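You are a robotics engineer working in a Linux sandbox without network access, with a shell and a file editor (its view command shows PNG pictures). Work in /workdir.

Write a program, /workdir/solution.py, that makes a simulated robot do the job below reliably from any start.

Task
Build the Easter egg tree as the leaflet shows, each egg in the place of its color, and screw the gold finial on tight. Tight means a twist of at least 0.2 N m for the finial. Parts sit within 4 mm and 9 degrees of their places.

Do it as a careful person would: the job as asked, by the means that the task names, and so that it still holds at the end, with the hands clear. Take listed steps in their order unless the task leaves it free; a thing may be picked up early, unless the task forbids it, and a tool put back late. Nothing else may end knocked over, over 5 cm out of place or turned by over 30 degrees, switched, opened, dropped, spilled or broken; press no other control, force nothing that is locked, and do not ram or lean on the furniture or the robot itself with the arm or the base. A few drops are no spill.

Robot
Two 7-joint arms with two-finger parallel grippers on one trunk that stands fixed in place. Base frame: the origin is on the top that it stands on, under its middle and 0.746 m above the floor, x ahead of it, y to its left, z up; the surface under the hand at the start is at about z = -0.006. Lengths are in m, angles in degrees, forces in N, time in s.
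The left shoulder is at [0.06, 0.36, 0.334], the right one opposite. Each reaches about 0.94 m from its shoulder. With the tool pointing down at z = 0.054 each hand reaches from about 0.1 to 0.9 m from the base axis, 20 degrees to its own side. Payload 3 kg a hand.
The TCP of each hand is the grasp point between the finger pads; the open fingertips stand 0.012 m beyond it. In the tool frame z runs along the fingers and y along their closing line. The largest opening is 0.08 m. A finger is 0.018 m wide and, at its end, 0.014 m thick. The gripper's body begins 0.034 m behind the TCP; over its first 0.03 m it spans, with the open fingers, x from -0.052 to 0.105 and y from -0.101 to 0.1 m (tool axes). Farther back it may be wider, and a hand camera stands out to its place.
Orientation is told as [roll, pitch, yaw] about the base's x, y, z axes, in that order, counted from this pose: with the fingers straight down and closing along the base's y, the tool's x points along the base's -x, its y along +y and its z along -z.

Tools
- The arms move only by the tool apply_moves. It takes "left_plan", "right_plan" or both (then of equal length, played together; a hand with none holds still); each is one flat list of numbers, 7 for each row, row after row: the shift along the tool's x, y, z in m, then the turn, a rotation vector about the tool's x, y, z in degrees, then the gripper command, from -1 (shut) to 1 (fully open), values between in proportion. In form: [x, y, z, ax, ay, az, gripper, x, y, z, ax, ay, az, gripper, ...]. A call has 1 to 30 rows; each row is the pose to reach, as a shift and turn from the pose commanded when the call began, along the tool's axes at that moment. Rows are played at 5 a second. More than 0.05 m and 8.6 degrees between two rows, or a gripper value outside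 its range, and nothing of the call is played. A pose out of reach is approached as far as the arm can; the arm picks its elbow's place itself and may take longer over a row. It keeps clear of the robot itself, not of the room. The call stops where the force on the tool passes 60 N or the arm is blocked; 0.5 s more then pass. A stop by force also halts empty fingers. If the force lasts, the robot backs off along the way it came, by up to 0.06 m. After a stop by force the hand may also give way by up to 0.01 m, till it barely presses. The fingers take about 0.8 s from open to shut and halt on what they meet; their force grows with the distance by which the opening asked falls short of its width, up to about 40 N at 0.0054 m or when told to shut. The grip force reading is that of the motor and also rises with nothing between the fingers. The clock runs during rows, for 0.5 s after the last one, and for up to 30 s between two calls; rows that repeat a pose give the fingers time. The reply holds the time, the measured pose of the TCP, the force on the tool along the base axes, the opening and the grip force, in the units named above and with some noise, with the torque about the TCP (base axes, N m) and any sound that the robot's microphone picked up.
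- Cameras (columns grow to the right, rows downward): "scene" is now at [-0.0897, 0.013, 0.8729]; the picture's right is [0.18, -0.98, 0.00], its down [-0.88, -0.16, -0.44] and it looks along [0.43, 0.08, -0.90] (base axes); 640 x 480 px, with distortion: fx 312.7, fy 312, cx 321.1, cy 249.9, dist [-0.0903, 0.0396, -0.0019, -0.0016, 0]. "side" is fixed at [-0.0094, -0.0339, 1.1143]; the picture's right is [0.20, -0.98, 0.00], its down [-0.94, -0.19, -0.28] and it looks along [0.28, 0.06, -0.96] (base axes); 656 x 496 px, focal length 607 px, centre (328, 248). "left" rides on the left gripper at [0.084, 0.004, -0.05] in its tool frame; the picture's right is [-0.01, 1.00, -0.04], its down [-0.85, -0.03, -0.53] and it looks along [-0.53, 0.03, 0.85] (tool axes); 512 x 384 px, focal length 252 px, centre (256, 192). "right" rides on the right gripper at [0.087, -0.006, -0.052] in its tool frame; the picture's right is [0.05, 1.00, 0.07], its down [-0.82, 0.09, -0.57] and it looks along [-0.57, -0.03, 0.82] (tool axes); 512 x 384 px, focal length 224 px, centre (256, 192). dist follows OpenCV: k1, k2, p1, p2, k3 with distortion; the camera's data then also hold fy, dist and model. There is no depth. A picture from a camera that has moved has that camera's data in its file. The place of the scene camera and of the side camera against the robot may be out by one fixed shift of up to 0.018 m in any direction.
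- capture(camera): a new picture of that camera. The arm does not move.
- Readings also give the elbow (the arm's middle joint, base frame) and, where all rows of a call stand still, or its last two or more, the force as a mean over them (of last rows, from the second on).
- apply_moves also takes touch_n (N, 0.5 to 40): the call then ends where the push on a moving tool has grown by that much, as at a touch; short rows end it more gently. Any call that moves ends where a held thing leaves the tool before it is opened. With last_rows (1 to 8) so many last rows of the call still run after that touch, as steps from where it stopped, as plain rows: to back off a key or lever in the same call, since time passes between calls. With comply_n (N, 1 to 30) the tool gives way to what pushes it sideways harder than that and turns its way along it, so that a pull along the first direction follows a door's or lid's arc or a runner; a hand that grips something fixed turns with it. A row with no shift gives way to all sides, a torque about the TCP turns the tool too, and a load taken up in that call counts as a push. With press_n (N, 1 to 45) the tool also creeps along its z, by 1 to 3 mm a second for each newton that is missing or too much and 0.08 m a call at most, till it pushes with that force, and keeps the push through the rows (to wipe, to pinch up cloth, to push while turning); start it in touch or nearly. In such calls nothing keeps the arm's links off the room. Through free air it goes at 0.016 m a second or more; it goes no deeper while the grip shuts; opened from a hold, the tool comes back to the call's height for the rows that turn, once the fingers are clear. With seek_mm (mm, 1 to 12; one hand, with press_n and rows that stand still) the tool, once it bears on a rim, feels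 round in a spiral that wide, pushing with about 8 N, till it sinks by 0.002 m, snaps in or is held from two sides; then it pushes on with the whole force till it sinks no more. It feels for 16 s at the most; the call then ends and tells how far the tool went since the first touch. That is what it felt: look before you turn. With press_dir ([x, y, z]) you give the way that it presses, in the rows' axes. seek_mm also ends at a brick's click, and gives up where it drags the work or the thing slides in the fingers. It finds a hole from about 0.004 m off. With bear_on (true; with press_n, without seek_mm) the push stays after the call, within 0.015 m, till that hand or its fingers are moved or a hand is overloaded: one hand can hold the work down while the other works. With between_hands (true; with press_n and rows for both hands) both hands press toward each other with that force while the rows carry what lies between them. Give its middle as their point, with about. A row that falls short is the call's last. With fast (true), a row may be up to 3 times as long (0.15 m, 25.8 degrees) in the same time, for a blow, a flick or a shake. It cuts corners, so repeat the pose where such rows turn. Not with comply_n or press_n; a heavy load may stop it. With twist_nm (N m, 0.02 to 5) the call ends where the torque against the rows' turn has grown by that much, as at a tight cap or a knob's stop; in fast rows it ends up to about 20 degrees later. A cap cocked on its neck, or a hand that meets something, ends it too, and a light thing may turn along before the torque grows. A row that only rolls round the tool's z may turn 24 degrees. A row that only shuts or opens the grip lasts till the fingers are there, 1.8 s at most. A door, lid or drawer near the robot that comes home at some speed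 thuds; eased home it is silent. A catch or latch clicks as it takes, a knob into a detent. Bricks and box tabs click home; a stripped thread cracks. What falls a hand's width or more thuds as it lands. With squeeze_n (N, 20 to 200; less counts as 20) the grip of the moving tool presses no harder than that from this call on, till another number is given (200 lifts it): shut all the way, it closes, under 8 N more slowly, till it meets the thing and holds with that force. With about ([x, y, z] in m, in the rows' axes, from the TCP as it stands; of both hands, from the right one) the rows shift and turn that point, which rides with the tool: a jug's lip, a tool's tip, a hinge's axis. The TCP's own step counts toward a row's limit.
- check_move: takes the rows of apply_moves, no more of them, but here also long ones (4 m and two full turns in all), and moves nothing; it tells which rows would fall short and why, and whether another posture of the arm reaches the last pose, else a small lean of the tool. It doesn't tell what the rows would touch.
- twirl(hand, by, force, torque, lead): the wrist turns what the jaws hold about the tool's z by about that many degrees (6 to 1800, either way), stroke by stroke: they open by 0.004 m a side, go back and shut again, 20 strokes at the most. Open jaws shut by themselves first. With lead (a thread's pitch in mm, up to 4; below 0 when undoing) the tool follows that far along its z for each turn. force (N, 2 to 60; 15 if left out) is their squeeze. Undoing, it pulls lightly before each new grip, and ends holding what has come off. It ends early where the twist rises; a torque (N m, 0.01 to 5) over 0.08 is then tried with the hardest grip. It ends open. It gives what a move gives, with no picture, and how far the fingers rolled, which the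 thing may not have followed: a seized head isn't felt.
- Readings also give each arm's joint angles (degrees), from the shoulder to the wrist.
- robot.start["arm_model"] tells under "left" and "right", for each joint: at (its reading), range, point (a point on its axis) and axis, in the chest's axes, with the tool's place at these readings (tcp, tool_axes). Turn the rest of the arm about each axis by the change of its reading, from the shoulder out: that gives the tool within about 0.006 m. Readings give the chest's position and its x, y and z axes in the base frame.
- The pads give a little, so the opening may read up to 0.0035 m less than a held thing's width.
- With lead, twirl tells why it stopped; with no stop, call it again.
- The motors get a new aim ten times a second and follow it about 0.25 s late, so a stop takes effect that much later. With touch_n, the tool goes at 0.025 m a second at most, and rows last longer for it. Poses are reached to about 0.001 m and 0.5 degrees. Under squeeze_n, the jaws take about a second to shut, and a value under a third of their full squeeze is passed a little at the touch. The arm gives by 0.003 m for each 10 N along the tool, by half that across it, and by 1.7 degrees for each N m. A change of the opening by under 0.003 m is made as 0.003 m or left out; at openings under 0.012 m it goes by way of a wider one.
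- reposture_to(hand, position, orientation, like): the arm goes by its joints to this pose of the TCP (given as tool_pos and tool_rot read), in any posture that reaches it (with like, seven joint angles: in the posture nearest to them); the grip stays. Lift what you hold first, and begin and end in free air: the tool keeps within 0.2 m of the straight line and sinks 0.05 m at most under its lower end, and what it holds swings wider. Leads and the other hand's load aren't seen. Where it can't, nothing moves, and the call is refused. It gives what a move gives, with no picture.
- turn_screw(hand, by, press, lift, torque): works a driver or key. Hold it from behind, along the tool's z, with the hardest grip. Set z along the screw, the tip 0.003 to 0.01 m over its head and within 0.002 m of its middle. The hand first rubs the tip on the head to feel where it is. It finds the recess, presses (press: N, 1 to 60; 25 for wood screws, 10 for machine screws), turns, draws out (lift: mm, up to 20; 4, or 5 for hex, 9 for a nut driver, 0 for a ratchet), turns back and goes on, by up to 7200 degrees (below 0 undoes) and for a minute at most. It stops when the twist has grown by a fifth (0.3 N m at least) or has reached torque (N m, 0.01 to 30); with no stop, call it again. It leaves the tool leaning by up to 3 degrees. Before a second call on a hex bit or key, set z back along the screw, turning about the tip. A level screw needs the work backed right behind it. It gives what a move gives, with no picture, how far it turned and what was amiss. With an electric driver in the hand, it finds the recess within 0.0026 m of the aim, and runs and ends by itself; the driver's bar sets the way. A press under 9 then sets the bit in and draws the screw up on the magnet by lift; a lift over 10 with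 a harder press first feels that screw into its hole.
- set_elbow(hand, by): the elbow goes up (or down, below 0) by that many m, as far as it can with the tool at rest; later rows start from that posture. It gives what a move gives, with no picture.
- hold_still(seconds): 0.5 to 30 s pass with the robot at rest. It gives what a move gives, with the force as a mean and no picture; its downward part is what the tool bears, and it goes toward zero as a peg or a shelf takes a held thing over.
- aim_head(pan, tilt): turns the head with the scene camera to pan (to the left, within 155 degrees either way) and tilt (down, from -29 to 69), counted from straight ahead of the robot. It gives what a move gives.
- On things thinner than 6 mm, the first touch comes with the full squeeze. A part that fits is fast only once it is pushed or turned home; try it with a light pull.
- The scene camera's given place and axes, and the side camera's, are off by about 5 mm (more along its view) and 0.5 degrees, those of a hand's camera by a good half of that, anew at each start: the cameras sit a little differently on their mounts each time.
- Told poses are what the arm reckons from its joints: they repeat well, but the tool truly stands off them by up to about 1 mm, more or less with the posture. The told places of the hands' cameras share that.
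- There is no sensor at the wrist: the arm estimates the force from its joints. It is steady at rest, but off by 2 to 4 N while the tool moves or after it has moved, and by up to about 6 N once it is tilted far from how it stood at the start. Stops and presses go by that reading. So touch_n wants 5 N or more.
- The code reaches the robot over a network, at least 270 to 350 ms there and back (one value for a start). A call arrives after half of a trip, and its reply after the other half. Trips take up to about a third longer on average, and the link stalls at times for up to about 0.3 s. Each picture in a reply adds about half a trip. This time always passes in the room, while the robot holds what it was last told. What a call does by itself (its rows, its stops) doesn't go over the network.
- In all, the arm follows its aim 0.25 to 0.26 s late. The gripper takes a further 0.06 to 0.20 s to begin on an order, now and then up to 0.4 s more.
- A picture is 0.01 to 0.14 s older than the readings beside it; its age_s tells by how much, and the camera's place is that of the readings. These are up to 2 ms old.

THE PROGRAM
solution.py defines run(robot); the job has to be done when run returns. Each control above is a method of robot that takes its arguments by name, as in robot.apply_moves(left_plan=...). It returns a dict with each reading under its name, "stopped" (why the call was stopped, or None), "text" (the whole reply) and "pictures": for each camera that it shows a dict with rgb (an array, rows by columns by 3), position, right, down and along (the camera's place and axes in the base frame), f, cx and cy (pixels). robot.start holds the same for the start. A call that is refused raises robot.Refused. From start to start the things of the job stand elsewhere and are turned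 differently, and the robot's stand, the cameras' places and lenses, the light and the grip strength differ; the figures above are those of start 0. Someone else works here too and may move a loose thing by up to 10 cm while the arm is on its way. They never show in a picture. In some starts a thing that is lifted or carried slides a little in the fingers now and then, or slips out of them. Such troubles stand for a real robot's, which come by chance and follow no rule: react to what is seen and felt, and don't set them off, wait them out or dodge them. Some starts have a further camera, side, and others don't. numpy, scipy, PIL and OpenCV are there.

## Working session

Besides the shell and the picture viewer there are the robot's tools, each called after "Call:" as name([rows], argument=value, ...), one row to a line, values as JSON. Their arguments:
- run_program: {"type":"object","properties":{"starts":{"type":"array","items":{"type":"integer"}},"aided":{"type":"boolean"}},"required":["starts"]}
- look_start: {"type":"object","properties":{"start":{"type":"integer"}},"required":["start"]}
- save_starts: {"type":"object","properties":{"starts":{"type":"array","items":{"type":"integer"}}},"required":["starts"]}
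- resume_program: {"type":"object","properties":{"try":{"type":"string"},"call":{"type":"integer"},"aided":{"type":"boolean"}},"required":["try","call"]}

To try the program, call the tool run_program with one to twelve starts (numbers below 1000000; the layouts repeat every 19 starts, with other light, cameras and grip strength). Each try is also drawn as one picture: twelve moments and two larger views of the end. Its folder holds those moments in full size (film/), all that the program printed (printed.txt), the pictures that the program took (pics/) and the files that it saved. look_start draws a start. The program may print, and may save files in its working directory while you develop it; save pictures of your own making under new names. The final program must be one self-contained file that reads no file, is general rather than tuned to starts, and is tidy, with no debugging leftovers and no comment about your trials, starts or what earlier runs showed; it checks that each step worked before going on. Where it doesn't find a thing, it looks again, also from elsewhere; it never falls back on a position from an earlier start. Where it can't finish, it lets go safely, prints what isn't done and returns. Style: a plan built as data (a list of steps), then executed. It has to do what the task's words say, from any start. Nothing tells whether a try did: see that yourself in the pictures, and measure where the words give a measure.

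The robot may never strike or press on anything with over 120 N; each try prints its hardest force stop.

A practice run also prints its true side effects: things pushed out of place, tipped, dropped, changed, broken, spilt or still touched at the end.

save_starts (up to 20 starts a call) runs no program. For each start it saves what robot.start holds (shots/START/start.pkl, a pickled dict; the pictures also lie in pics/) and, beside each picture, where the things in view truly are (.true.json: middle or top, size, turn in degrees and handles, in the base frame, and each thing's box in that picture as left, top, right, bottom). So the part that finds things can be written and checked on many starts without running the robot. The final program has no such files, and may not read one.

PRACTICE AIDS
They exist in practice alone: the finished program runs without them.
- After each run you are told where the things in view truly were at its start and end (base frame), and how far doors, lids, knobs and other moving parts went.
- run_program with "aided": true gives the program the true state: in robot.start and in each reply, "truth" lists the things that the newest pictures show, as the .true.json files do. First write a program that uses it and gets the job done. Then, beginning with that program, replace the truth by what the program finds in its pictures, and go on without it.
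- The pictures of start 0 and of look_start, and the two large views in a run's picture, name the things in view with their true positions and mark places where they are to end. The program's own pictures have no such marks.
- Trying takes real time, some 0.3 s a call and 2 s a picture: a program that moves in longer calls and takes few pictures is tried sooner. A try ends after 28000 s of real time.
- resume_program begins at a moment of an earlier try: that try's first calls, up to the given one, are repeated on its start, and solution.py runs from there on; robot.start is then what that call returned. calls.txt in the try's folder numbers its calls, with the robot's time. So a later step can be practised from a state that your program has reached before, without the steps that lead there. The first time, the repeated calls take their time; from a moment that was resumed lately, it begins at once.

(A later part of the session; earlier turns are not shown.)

View /workdir/view/a.png

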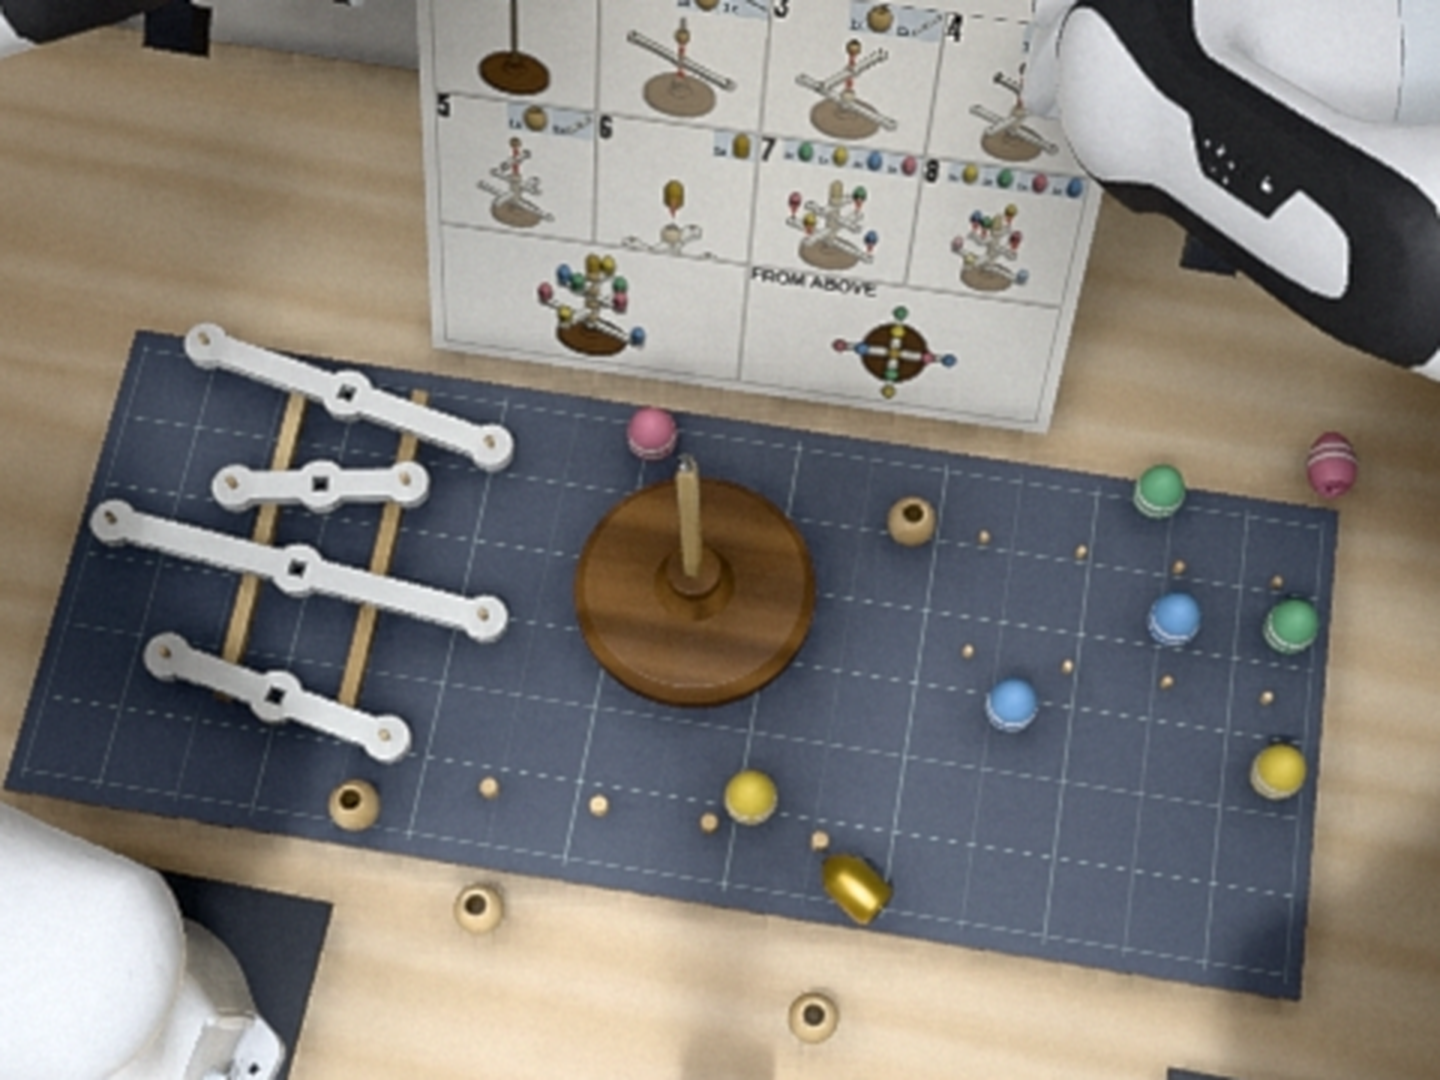

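View /workdir/view/b.png

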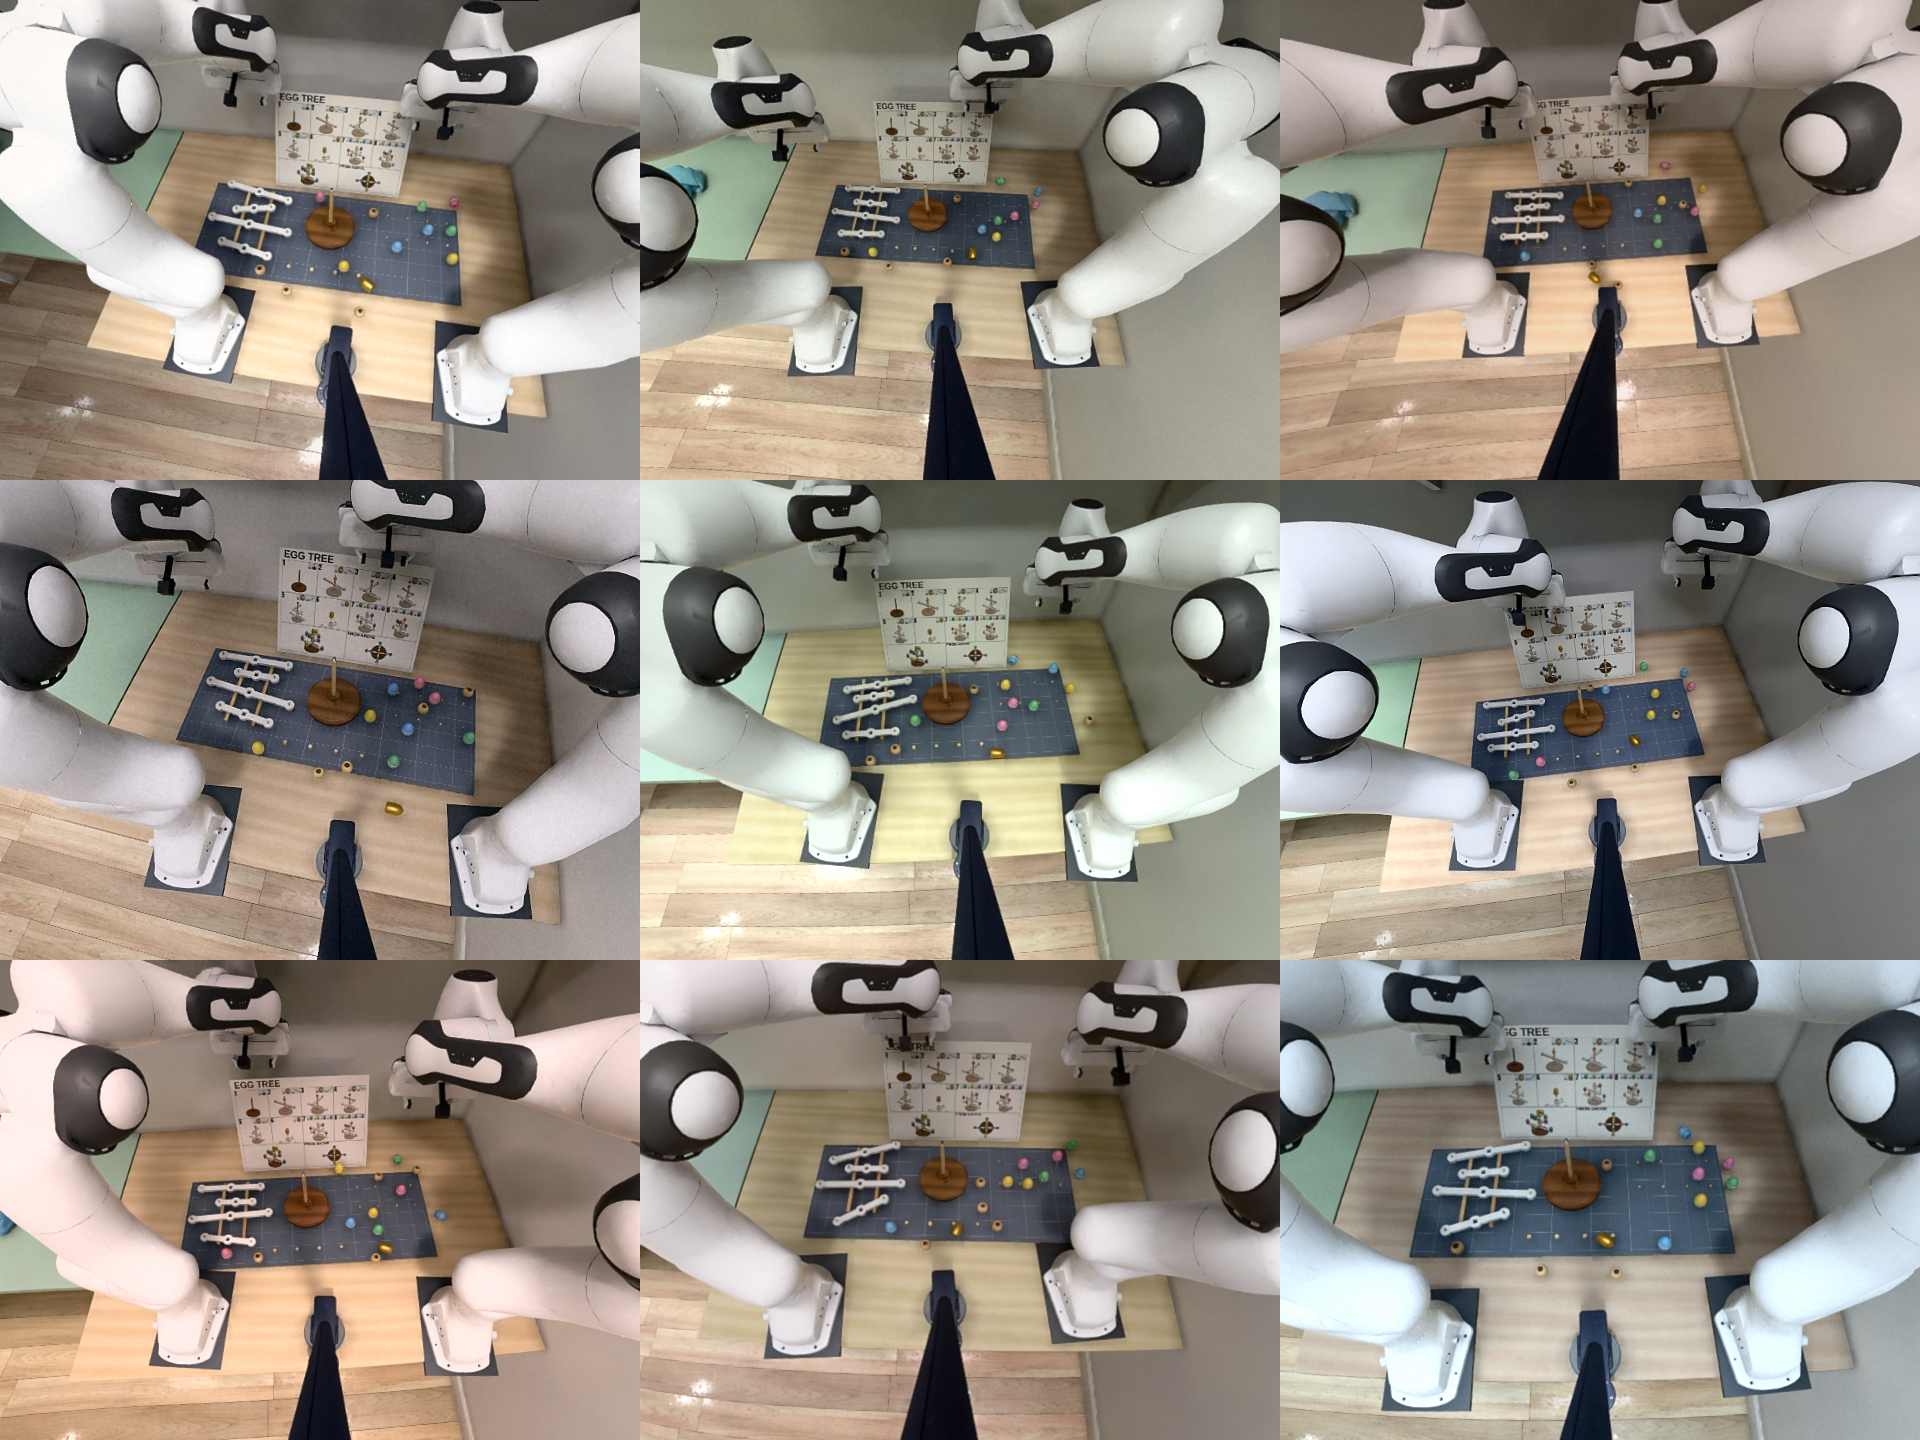

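```bash
cd /workdir; mkdir -p dev; cat > dev/base0.py <<'EOF'
import numpy as np, cv2, pickle, time
from scipy.spatial.transform import Rotation as Rot
R0=np.diag([-1.,1,-1])
def rpy(r,p,y): return Rot.from_euler('xyz',[r,p,y],degrees=True).as_matrix()@R0
def look(yaw,tilt=0): return Rot.from_euler('z',yaw,degrees=True).as_matrix()@Rot.from_euler('y',tilt,degrees=True).as_matrix()@R0
class Arm:
    def __init__(s,robot,name):
        s.robot=robot; s.name=name; st=robot.start
        s.p=np.array(st[name+'_tool_pos']); s.R=rpy(*st[name+'_tool_rot']); s.g=1.0
        s.last=st
    def rows(s,p,R,g,step=0.045,hold=0):
        d=s.R.T@(np.array(p)-s.p); rv=Rot.from_matrix(s.R.T@R).as_rotvec(degrees=True)
        n=max(1,int(np.ceil(max(np.linalg.norm(d)/step,np.linalg.norm(rv)/8))))
        return [[*(d*k/n),*(rv*k/n),g] for k in list(range(1,n+1))+[n]*hold]
    def go(s,p=None,R=None,g=None,step=0.045,hold=0,**kw):
        p=s.p if p is None else np.array(p,float); R=s.R if R is None else R; g=s.g if g is None else g
        rows=s.rows(p,R,g,step,hold)
        r=s.robot.apply_moves(**{s.name+'_plan':[float(v) for row in rows for v in row]},**kw)
        s.p,s.R,s.g=p,R,g; s.last=r
        mp=np.array(r[s.name+'_tool_pos']); mR=rpy(*r[s.name+'_tool_rot'])
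        print(s.name,'t',r['t'],'go',np.round(p,4),'err',np.round((mp-p)*1000,1),np.round(Rot.from_matrix(R.T@mR).as_rotvec(degrees=True),2),'F',r[s.name+'_contact_force'],'w',r[s.name+'_grip_width'],'q',r[s.name+'_joint angles'],r['stopped'],list(r.get('pictures',{})))
        if r['stopped']: s.p,s.R=mp,mR
        return r
    def view(s,target,yaw,tilt,dist):
        R=look(yaw,tilt); c=np.array([0.085,0,-0.05]); a=np.array([-0.55,0,0.835])
        s.go(np.array(target)-R@(c+a*dist),R)
        return s.snap()
    def snap(s):
        r=s.robot.capture(camera=s.name); LOG.append(r); return r
LOG=[]
EOF
cat > dev/util.py <<'EOF'
import numpy as np, pickle, cv2
def ray(pic,u,v):
    if 'dist' in pic:
        K=np.array([[pic['f'],0,pic['cx']],[0,pic['fy'],pic['cy']],[0,0,1]])
        x,y=cv2.undistortPoints(np.array([[[u,v]]],float),K,np.array(pic['dist']))[0,0]
    else: x,y=(u-pic['cx'])/pic['f'],(v-pic['cy'])/pic['f']
    return np.array(pic['along'])+x*np.array(pic['right'])+y*np.array(pic['down'])
def onz(pic,u,v,z):
    d=ray(pic,u,v); p=np.array(pic['position']); return p+d*(z-p[2])/d[2]
def tri(obs):
    A=0;b=0
    for pic,u,v in obs:
        d=ray(pic,u,v); d/=np.linalg.norm(d); M=np.eye(3)-np.outer(d,d); A=A+M; b=b+M@np.array(pic['position'])
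    return np.linalg.solve(A,b)
EOF
python3 -c "
from dev.util import *
s=pickle.load(open('shots/0/start.pkl','rb'));P=s['pictures'];p=P['side']
print('base',onz(p,80+695/3,585/3,0.02))
print('finial',onz(p,80+856/3,888/3,0.017))
print('leaflet',onz(p,80+432/3,348/3,0.0),onz(p,80+1048/3,432/3,0.0))
print('leaflet TL',tri([(P['scene'],279,91),(P['left'],168,362)]), tri([(P['scene'],276,191),(P['left'],193,62)]))
for u,v in [(489,787),(598,805),(709,822),(819,840),(984,537),(1276,581),(967,651),(1266,697)]: print(onz(p,80+u/3,v/3,0.008))
"
cat dev/base0.py > solution.py; cat >> solution.py <<'EOF'
def run(robot):
    import os,sys
    print(os.getcwd(), sys.version)
    L=Arm(robot,'left'); R=Arm(robot,'right')
    r=R.go([0.45,-0.3,0.35]); print(r['text']); print(r.keys())
    L.go([0.45,0.3,0.35])
    L.go([0.55,0.04,0.33],look(0,-10)); r=L.snap(); print(r['text'],r.keys()); print(r.get('truth'))
    L.go([0.62,0.12,0.28],look(0,-10)); L.snap()
    L.go([0.62,-0.04,0.28],look(0,-10)); L.snap()
    L.go([0.58,-0.04,0.2],look(0,0)); L.snap()
    L.go([0.58,0.12,0.2],look(0,0)); L.snap()
    L.go([0.58,0.12,0.33],look(0,0))
    L.go([0.39,0.08,0.33],look(0,0)); L.snap()
    L.go([0.39,0.08,0.28],look(0,0)); L.snap()
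    L.go([0.39,0.08,0.28],look(-90,0)); L.snap()
    L.go([0.39,0.25,0.28],look(-90,0))
    L.go([0.39,0.18,0.2],look(-90,-35)); L.snap()
    L.go([0.39,0.33,0.2],look(0,0)); L.snap()
    L.go([0.361,0.333,0.07],look(0,0)); L.snap()
    L.go([0.25,0.259,0.07],look(0,0)); L.snap()
    L.go([0.4,0.35,0.3])
    R.go([0.25,-0.1,0.3])
    R.go([0.25,-0.06,0.07]); R.snap()
    R.go([0.23,-0.06,0.07],look(60,0)); R.snap()
    R.go([0.23,-0.1,0.2],look(0,0))
    R.go([0.572,-0.314,0.2],look(0,0)); R.snap()
    R.go([0.572,-0.314,0.075],look(0,0)); R.snap()
    R.go([0.572,-0.314,0.075],look(90,0)); R.snap()
    R.go([0.45,-0.3,0.3],look(0,0))
    pickle.dump(LOG,open('log.pkl','wb'))
EOF
```

```text
base [0.40692527 0.08181639 0.02      ]
finial [ 0.23238553 -0.05553633  0.017     ]
leaflet [0.54879707 0.29528681 0.        ] [ 0.56910072 -0.12640653  0.        ]
leaflet TL [0.7215819  0.29214249 0.24826673] [ 0.54532838  0.29043351 -0.02635589]
[0.25270104 0.1824496  0.008     ]
[0.25477001 0.11260599 0.008     ]
[0.25770443 0.04206934 0.008     ]
[ 0.25987006 -0.02758941  0.008     ]
[ 0.48177354 -0.09593411  0.008     ]
[ 0.48860675 -0.28732794  0.008     ]
[ 0.40138151 -0.09786802  0.008     ]
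[ 0.40820823 -0.2902101   0.008     ]
```

Call:
run_program(starts=[0], aided=true)

```text
start 0: the program ran to its end; ended at 70 s after 42 calls; force stops 0; side effects: none; picture: runs/003_start0/film.png
truly, at the start (base frame, m): longest branch middle [0.361, 0.333, 0.024], turned 86.0 degrees; spacer bead middle [0.472, -0.049, 0.016], turned -168.0 degrees; pink peg egg middle [0.499, 0.13, 0.024], turned 79.0 degrees; blue peg egg middle [0.437, -0.224, 0.024], turned -119.0 degrees; long branch middle [0.488, 0.333, 0.024], turned 80.0 degrees; spacer bead middle [0.218, 0.259, 0.016], turned -115.0 degrees; yellow peg egg middle [0.269, 0.018, 0.024], turned 102.0 degrees; green peg egg middle [0.446, -0.298, 0.024], turned 145.0 degrees; short branch middle [0.275, 0.324, 0.024], turned 80.0 degrees; spacer bead middle [0.17, 0.17, 0.008], turned 75.0 degrees; blue peg egg middle [0.36, -0.131, 0.024], turned -44.0 degrees; pink peg egg middle [0.572, -0.314, 0.009], turned 101.0 degrees; shortest branch middle [0.421, 0.334, 0.024], turned 102.0 degrees; spacer bead middle [0.144, -0.044, 0.008], turned 6.0 degrees; green peg egg middle [0.522, -0.203, 0.024], turned -56.0 degrees; yellow peg egg middle [0.348, -0.3, 0.024], turned -141.0 degrees
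truly, at the end (base frame, m): longest branch middle [0.361, 0.333, 0.024], turned 86.0 degrees; spacer bead middle [0.472, -0.049, 0.016], turned -168.0 degrees; pink peg egg middle [0.499, 0.13, 0.024], turned 79.0 degrees; blue peg egg middle [0.437, -0.224, 0.024], turned -119.0 degrees; long branch middle [0.488, 0.333, 0.024], turned 80.0 degrees; spacer bead middle [0.218, 0.259, 0.016], turned -115.0 degrees; yellow peg egg middle [0.269, 0.018, 0.024], turned 102.0 degrees; green peg egg middle [0.446, -0.298, 0.024], turned 145.0 degrees; short branch middle [0.275, 0.324, 0.024], turned 80.0 degrees; spacer bead middle [0.17, 0.17, 0.008], turned 75.0 degrees; blue peg egg middle [0.36, -0.131, 0.024], turned -44.0 degrees; pink peg egg middle [0.572, -0.314, 0.009], turned 101.0 degrees; shortest branch middle [0.421, 0.334, 0.024], turned 102.0 degrees; spacer bead middle [0.144, -0.044, 0.008], turned 6.0 degrees; green peg egg middle [0.522, -0.203, 0.024], turned -56.0 degrees; yellow peg egg middle [0.348, -0.3, 0.024], turned -141.0 degrees
.5, 144.1, 10.5, 52.4, 32.3] None []
left t 27.9 go [0.39 0.08 0.28] err [0.1 0.3 0. ] [0.  0.  0.4] F [-0.4, -0.5, 2.0] w 0.0799 q [25.0, -16.5, 15.1, 144.3, 5.5, 51.8, -54.3] None []
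left t 30.2 go [0.39 0.25 0.28] err [-0.8  0.2 -0.6] [ 0.  -0.2  0.1] F [-2.7, -0.6, 1.4] w 0.0799 q [17.4, -32.5, 1.0, 158.4, 0.9, 54.1, -72.4] None []
left t 32.0 go [0.39 0.18 0.2 ] err [-0.1  0.5 -0.4] [-0.09  0.1   0.16] F [-1.1, -0.2, -0.4] w 0.0799 q [45.0, -20.0, -24.8, 163.8, 51.2, 31.6, -113.4] None []
left t 35.8 go [0.39 0.33 0.2 ] err [-0.5  0.7 -0.4] [ 0.1  0.1 -0.3] F [-2.4, 1.3, 2.4] w 0.0799 q [-8.2, -26.1, 15.4, 166.5, 10.9, 39.4, -2.4] None []
left t 37.9 go [0.361 0.333 0.07 ] err [0.  0.4 0.6] [ 0.   0.2 -0.2] F [-3.7, -0.9, 3.2] w 0.0799 q [-13.2, 0.7, 17.8, 172.3, -1.4, 7.1, 6.1] None []
left t 42.8 go [0.25  0.259 0.07 ] err [43.5 28.1 -0.5] [ 0.2 -0.4 -0.1] F [-0.9, 0.2, 2.6] w 0.0799 q [133.9, 43.4, -83.4, 173.9, 90.7, 42.9, -37.5] None []
left t 45.7 go [0.4  0.35 0.3 ] err [43.6 28.6 -0.6] [ 0.1 -0.1 -0.1] F [-2.0, -0.9, 0.8] w 0.0799 q [112.0, 52.8, -121.6, 147.3, 45.2, 73.5, -39.3] None []
right t 48.0 go [ 0.25 -0.1   0.3 ] err [-0.2 -0.6 -0.4] [ 0.2 -0.2  0.1] F [1.6, -1.5, -1.7] w 0.0799 q [28.7, -43.5, 24.8, 159.6, 18.6, 62.4, 38.4] None []
right t 50.1 go [ 0.25 -0.06  0.07] err [-0.8  0.5  0. ] [0.2 0.  0. ] F [0.0, -1.4, 0.7] w 0.0799 q [24.0, 7.4, 29.0, 162.7, -18.7, 11.5, 71.1] None []
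right t 53.1 go [ 0.23 -0.06  0.07] err [-0.4  0.5 -0.3] [ 0.1 -0.1 -0.4] F [0.2, -1.9, -0.7] w 0.0799 q [14.3, 7.5, 39.4, 164.1, -26.2, 11.1, 18.8] None []
right t 56.1 go [ 0.23 -0.1   0.2 ] err [-0.4 -0.2  0. ] [ 0.1 -0.1  0.2] F [1.3, -0.9, -0.4] w 0.0799 q [19.5, -38.6, 45.1, 168.2, 36.5, 47.5, 31.2] None []
right t 59.5 go [ 0.572 -0.314  0.2  ] err [ 0.1  0.8 -0.2] [0.2 0.  0. ] F [-1.4, -1.2, 0.0] w 0.0799 q [-19.1, 5.8, 24.3, 133.5, -3.9, 41.3, 8.1] None []
right t 62.2 go [ 0.572 -0.314  0.075] err [ 0.3  0.1 -0.1] [0.2 0.  0. ] F [0.0, 0.5, -0.8] w 0.0799 q [-16.8, 23.1, 19.9, 133.6, -18.5, 25.7, 18.4] None []
right t 66.0 go [ 0.572 -0.314  0.075] err [0.3 0.6 0.4] [ 0.09  0.11 10.6 ] F [0.6, -1.2, -1.4] w 0.0799 q [-31.5, 26.4, 33.5, 132.6, -31.4, 28.4, -52.0] stopped in row 12 (right hand): the arm was blocked (forearm on something outside); the commanded pose is now the measured one []
right t 69.3 go [ 0.45 -0.3   0.3 ] err [0.  0.7 0. ] [-0.2 -0.1  0.2] F [-1.1, -0.2, -1.0] w 0.0799 q [-32.5, -31.9, 39.5, 148.2, 23.2, 59.5, -9.5] None []
```

```bash
cd /workdir; ls runs/003_start0 runs/003_start0/pics runs/003_start0/film; head -c 7000 runs/003_start0/printed.txt; head -5 runs/003_start0/calls.txt
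```

```text
runs/003_start0:
calls.txt
film
film.png
log.pkl
pics
printed.txt
solution.py

runs/003_start0/film:
00_0s.png
01_6s.png
02_12s.png
03_18s.png
04_24s.png
05_30s.png
06_43s.png
07_48s.png
08_53s.png
09_60s.png
10_66s.png
11_70s.png

runs/003_start0/pics:
000_left.json
000_left.png
000_right.json
000_right.png
000_scene.json
000_scene.png
000_side.json
000_side.png
005_left.json
005_left.png
007_left.json
007_left.png
010_left.json
010_left.png
012_left.json
012_left.png
015_left.json
015_left.png
018_left.json
018_left.png
021_left.json
021_left.png
023_left.json
023_left.png
027_left.json
027_left.png
030_left.json
030_left.png
032_left.json
032_left.png
035_left.json
035_left.png
040_right.json
040_right.png
043_right.json
043_right.png
047_right.json
047_right.png
049_right.json
049_right.png
052_right.json
052_right.png
/workdir/runs/003_start0 3.13.15 (main, Aug  5 2026, 12:25:43) [GCC 15.3.0]
right t 1.8 go [ 0.45 -0.3   0.35] err [-0.3 -0.2  0.4] [-0.1 -0.2 -0. ] F [-0.2, 0.0, -2.1] w 0.0799 q [9.3, -28.0, -0.5, 144.1, -0.2, 63.7, 8.9] None []
t: 1.8
left_tool_pos: [0.6006, 0.3518, 0.2933]
left_tool_rot: [0.0, 0.0, 0.1]
left_contact_force: [-3.9, -1.7, 1.3]
left_wrist_torque: [0.3, -0.34, -0.07]
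left_grip_width: 0.0799
left_grasp_force: 0.0
left_joint angles: [1.4, 1.1, -0.5, 123.1, 0.1, 55.7, 0.9]
left_elbow: [0.1489, 0.3589, 0.6482]
right_tool_pos: [0.4497, -0.3002, 0.3504]
right_tool_rot: [0.1, -0.2, 0.0]
right_contact_force: [-0.2, 0.0, -2.1]
right_wrist_torque: [0.07, 0.05, 0.19]
right_grip_width: 0.0799
right_grasp_force: 0.1
right_joint angles: [9.3, -28.0, -0.5, 144.1, -0.2, 63.7, 8.9]
right_elbow: [-0.015, -0.3728, 0.6519]
right joints allow a turn about the tool's z of: [160.0, -270.0]
chest position: [0.0002, 0.0002, 0.3338]
chest axes: [[1.0, -0.0001, 0.0], [0.0001, 1.0, 0.0], [0.0, 0.0, 1.0]]
head pan, tilt: [10.4, 63.9]
dict_keys(['stopped', 'text', 't', 'left_tool_pos', 'left_tool_rot', 'left_contact_force', 'left_wrist_torque', 'left_grip_width', 'left_grasp_force', 'left_joint angles', 'left_elbow', 'right_tool_pos', 'right_tool_rot', 'right_contact_force', 'right_wrist_torque', 'right_grip_width', 'right_grasp_force', 'right_joint angles', 'right_elbow', "right joints allow a turn about the tool's z of", 'chest position', 'chest axes', 'head pan, tilt', 'truth', 'pictures'])
left t 3.4 go [0.45 0.3  0.35] err [-1.1  0.5 -0.5] [ 0.  -0.2  0. ] F [-3.2, -0.1, 0.3] w 0.0799 q [4.8, -28.2, 3.6, 144.3, 1.8, 63.6, 7.3] None []
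left t 6.4 go [0.55 0.04 0.33] err [-0.5  0.8  0.9] [0. 0. 0.] F [-4.1, -0.2, 1.9] w 0.0799 q [12.6, 2.4, 22.1, 118.2, -8.4, 51.6, 39.4] None []
taken dict_keys(['stopped', 'text', 'taken', 'truth', 'pictures'])
[{'name': 'longest branch', 'centre': [0.361, 0.333, 0.024], 'size': [0.279, 0.031, 0.02], 'yaw': 86.0, 'tilt': 0, 'foot_top_z': [0.014, 0.034]}, {'name': 'spacer bead', 'centre': [0.472, -0.049, 0.016], 'size': [0.03, 0.029, 0.028], 'yaw': -168.0, 'tilt': 0, 'foot_top_z': [0.002, 0.03]}, {'name': 'pink peg egg', 'centre': [0.499, 0.13, 0.024], 'size': [0.032, 0.032, 0.044], 'yaw': 79.0, 'tilt': 0, 'foot_top_z': [0.002, 0.046]}, {'name': 'blue peg egg', 'centre': [0.437, -0.224, 0.024], 'size': [0.032, 0.032, 0.044], 'yaw': -119.0, 'tilt': 0, 'foot_top_z': [0.002, 0.046]}, {'name': 'long branch', 'centre': [0.488, 0.333, 0.024], 'size': [0.234, 0.031, 0.02], 'yaw': 80.0, 'tilt': 0, 'foot_top_z': [0.014, 0.034]}, {'name': 'spacer bead', 'centre': [0.218, 0.259, 0.016], 'size': [0.03, 0.029, 0.028], 'yaw': -115.0, 'tilt': 0, 'foot_top_z': [0.002, 0.03]}, {'name': 'yellow peg egg', 'centre': [0.269, 0.018, 0.024], 'size': [0.032, 0.032, 0.044], 'yaw': 102.0, 'tilt': 0, 'foot_top_z': [0.002, 0.046]}, {'name': 'green peg egg', 'centre': [0.446, -0.298, 0.024], 'size': [0.032, 0.032, 0.044], 'yaw': 145.0, 'tilt': 0, 'foot_top_z': [0.002, 0.046]}, {'name': 'short branch', 'centre': [0.275, 0.324, 0.024], 'size': [0.179, 0.031, 0.02], 'yaw': 80.0, 'tilt': 0, 'foot_top_z': [0.014, 0.034]}, {'name': 'spacer bead', 'centre': [0.17, 0.17, 0.008], 'size': [0.03, 0.029, 0.028], 'yaw': 75.0, 'tilt': 0, 'foot_top_z': [-0.006, 0.022]}, {'name': 'blue peg egg', 'centre': [0.36, -0.131, 0.024], 'size': [0.032, 0.032, 0.044], 'yaw': -44.0, 'tilt': 0, 'foot_top_z': [0.002, 0.046]}, {'name':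 'pink peg egg', 'centre': [0.572, -0.314, 0.009], 'size': [0.032, 0.032, 0.044], 'yaw': 101.0, 'tilt': 100, 'foot_top_z': [-0.016, 0.035]}, {'name': 'shortest branch', 'centre': [0.421, 0.334, 0.024], 'size': [0.139, 0.031, 0.02], 'yaw': 102.0, 'tilt': 0, 'foot_top_z': [0.014, 0.034]}, {'name': 'spacer bead', 'centre': [0.144, -0.044, 0.008], 'size': [0.03, 0.029, 0.028], 'yaw': 6.0, 'tilt': 0, 'foot_top_z': [-0.006, 0.022]}, {'name': 'green peg egg', 'centre': [0.522, -0.203, 0.024], 'size': [0.032, 0.032, 0.044], 'yaw': -56.0, 'tilt': 0, 'foot_top_z': [0.002, 0.046]}, {'name': 'yellow peg egg', 'centre': [0.348, -0.3, 0.024], 'size': [0.032, 0.032, 0.044], 'yaw': -141.0, 'tilt': 0, 'foot_top_z': [0.002, 0.046]}]
left t 9.2 go [0.62 0.12 0.28] err [-0.1 -0.1  0.3] [-0.1 -0.  -0. ] F [-2.0, 0.6, 0.7] w 0.0799 q [7.4, 9.6, 17.1, 117.2, -9.9, 44.9, 30.6] None []
left t 12.1 go [ 0.62 -0.04  0.28] err [ 0.2  1.  -0.2] [-0.1 -0.  -0. ] F [0.1, 0.6, 0.9] w 0.0799 q [20.0, 24.0, 19.3, 96.9, -17.2, 53.5, 46.6] None []
left t 14.7 go [ 0.58 -0.04  0.2 ] err [ 0.2  0.6 -0.3] [-0.2 -0.1 -0.1] F [-1.4, -0.7, 0.5] w 0.0799 q [19.2, 28.2, 20.7, 101.5, -12.3, 52.6, 45.3] None []
left t 17.6 go [0.58 0.12 0.2 ] err [-0.2 -0.9 -0.1] [-0.2 -0.1 -0.1] F [-2.5, 0.4, 1.0] w 0.0799 q [6.8, 14.6, 18.5, 121.3, -6.8, 45.0, 29.6] None []
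left t 19.6 go [0.58 0.12 0.33] err [-0.6 -1.2  0.3] [-0.1 -0.1 -0. ] F [-4.2, 0.1, -0.2] w 0.0799 q [6.1, 4.6, 19.3, 113.4, -1.9, 62.2, 26.3] None []
left t 21.6 go [0.39 0.08 0.33] err [ 0.  -0.2 -0.3] [ 0.   0.  -0.1] F [-2.1, -1.4, 0.1] w 0.0799 q [12.5, -21.9, 26.2, 139.7, 10.9, 60.5, 31.6] None []
left t 24.1 go [0.39 0.08 0.28] err [0.1 0.1 0.2] [0.1 0.  0. ] F [-2.5, -0.7, 1.2] w 0.0799 q [12.3, -18.0, 27.5, 144.1, 10.5, 52.4, 32.3] None []
left t 27.9 go [0.39 0.08 0.28] err [0.1 0.3 0. ] [0.  0.  0.4] F [-0.4, -0.5, 2.0] w 0.0799 q [25.0, -16.5, 15.1, 144.3, 5.5, 51.8, -54.3] None []
left t 30.2 go [0.39 0.25 0.28] err [-0.8  0.2 -0.6] [ 0.  -0.2  0.1] F [-2.7, -0.6, 1.4] w 0.0799 q [17.4, -32.5, 1.0, 158.4, 0.9, 54.1, -72.4] None []
left t 32.0 go [0.39 0.18 0.2 ] err [-0.1  0.5 -0.4] [-0.09  0.1   0.16] F [-1.1, -0.2, -0.4] w 0.0799 q [45.0, -20.0, -24.8, 163.8, 51.2, 31.6, -113.4] None []
left t 35.8 go [0.39 0.33 0.2 ] err [-0.5  0.7 -0.4] [ 0.1  0.1 -0.3] F [-2.4, 1.3, 2.4] w 0.0799 q [-8.2, -26.1, 15.4, 166.5, 10.9, 39.4, -2.4] None []
left t 37.9 go [0.361 0.333 0.07 ] err [0.  0.4 0.6] [ 0.   0.2 -0.2] F [-3.7, -0.9, 3.2] w 0.0799 q [-13.2, 0.7, 17.8, 172.3, -1.4, 7.1, 6.1] None []
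left t 42.8 go [0.25  0.259 0.07 ] err [43.5 28.1 -0.5] [ 0.2 -0.4 -0.1] F [-0.9, 0.2, 2.6] w 0.0799 q [133.9, 43.4, -83.4, 173.9, 90.7, 42.9, -37.5] None []
left t 45.7 go [0.4  0.35 0.3 ] err [43.6 28.6 -0.6] [ 0.1 -0.1 -0.1] F [-2.0, -0.9, 0.8] w 0.0799 q [112.0, 52.8, -121.6, 147.3, 45.2, 73.5, -39.3] None []
right t 48.0 go [ 0.25 -0.1   0.3 ] err [-0.2 -0.6 -0.4] [ 0.2 -0.2  0.1] F [1.6, -1.5, -1.7] w 0.0799 q [28.7, -43.5, 24.8, 159.6, 18.6, 62.4, 38.4] None []
right t 50.1 go [ 0.25 -0.06  0.07] err [-0.8  0.5  0. ] [0.2 0.  0. ] F [0.0, -1.4, 0.7] w 0.0799 q [24.0, 7.4, 29.0, 162.7, -18.7, 11.5, 71.1] None []
right t 53.1 go [ 0.23 -0.06  0.07] err [-0.4  0.5 -0.3] [ 0.1 -0.1 -0.4] F [0.2, -1.9, -0.7] w 0.0799 q [14.3, 7.5, 39.4, 164.1, -26.2, 11.1, 18.8] None []
right t 56.1 go [ 0.23 -0.1   0.2 ] err [-0.4 -0.2  0. ] [ 0.1 -0.1  0.2] F [1.3, -0.9, -0.4] w 0.0799 q [19.5, -38.6, 45.1, 168.2, 36.5, 47.5, 31.2] None []
right t 59.5 go [ 0.572 -0.314  0.2  ] err1 1.8 s apply_moves
2 3.4 s apply_moves
3 6.4 s apply_moves
4 6.8 s capture
5 9.2 s apply_moves
```

View /workdir/runs/003_start0/film.png

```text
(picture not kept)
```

```bash
cd /workdir; cat > dev/mont.py <<'EOF'
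import sys
from PIL import Image, ImageDraw
def mont(files,out,cols=2,scale=1.5,rot=False):
    ims=[Image.open(f).convert('RGB') for f in files]
    w=int(max(i.width for i in ims)*scale); h=int(max(i.height for i in ims)*scale)
    W=Image.new('RGB',(w*cols,h*((len(ims)+cols-1)//cols)))
    for k,(i,f) in enumerate(zip(ims,files)):
        if rot: i=i.rotate(180)
        i=i.resize((int(i.width*scale),int(i.height*scale)),Image.LANCZOS)
        ImageDraw.Draw(i).text((3,3),f.split('/')[-1],fill=(255,0,0))
        W.paste(i,(w*(k%cols),h*(k//cols)))
    W.save(out)
if __name__=='__main__':
    mont(sys.argv[5:],sys.argv[1],int(sys.argv[2]),float(sys.argv[3]),int(sys.argv[4]))
EOF
P=runs/003_start0/pics; python3 dev/mont.py view/a.png 2 1.8 1 $P/005_left.png $P/007_left.png $P/010_left.png $P/012_left.png; python3 dev/mont.py view/b.png 3 1.25 1 $P/021_left.png $P/023_left.png $P/027_left.png $P/030_left.png $P/032_left.png $P/035_left.png $P/040_right.png $P/043_right.png $P/049_right.png
```

```text
(no output)
```

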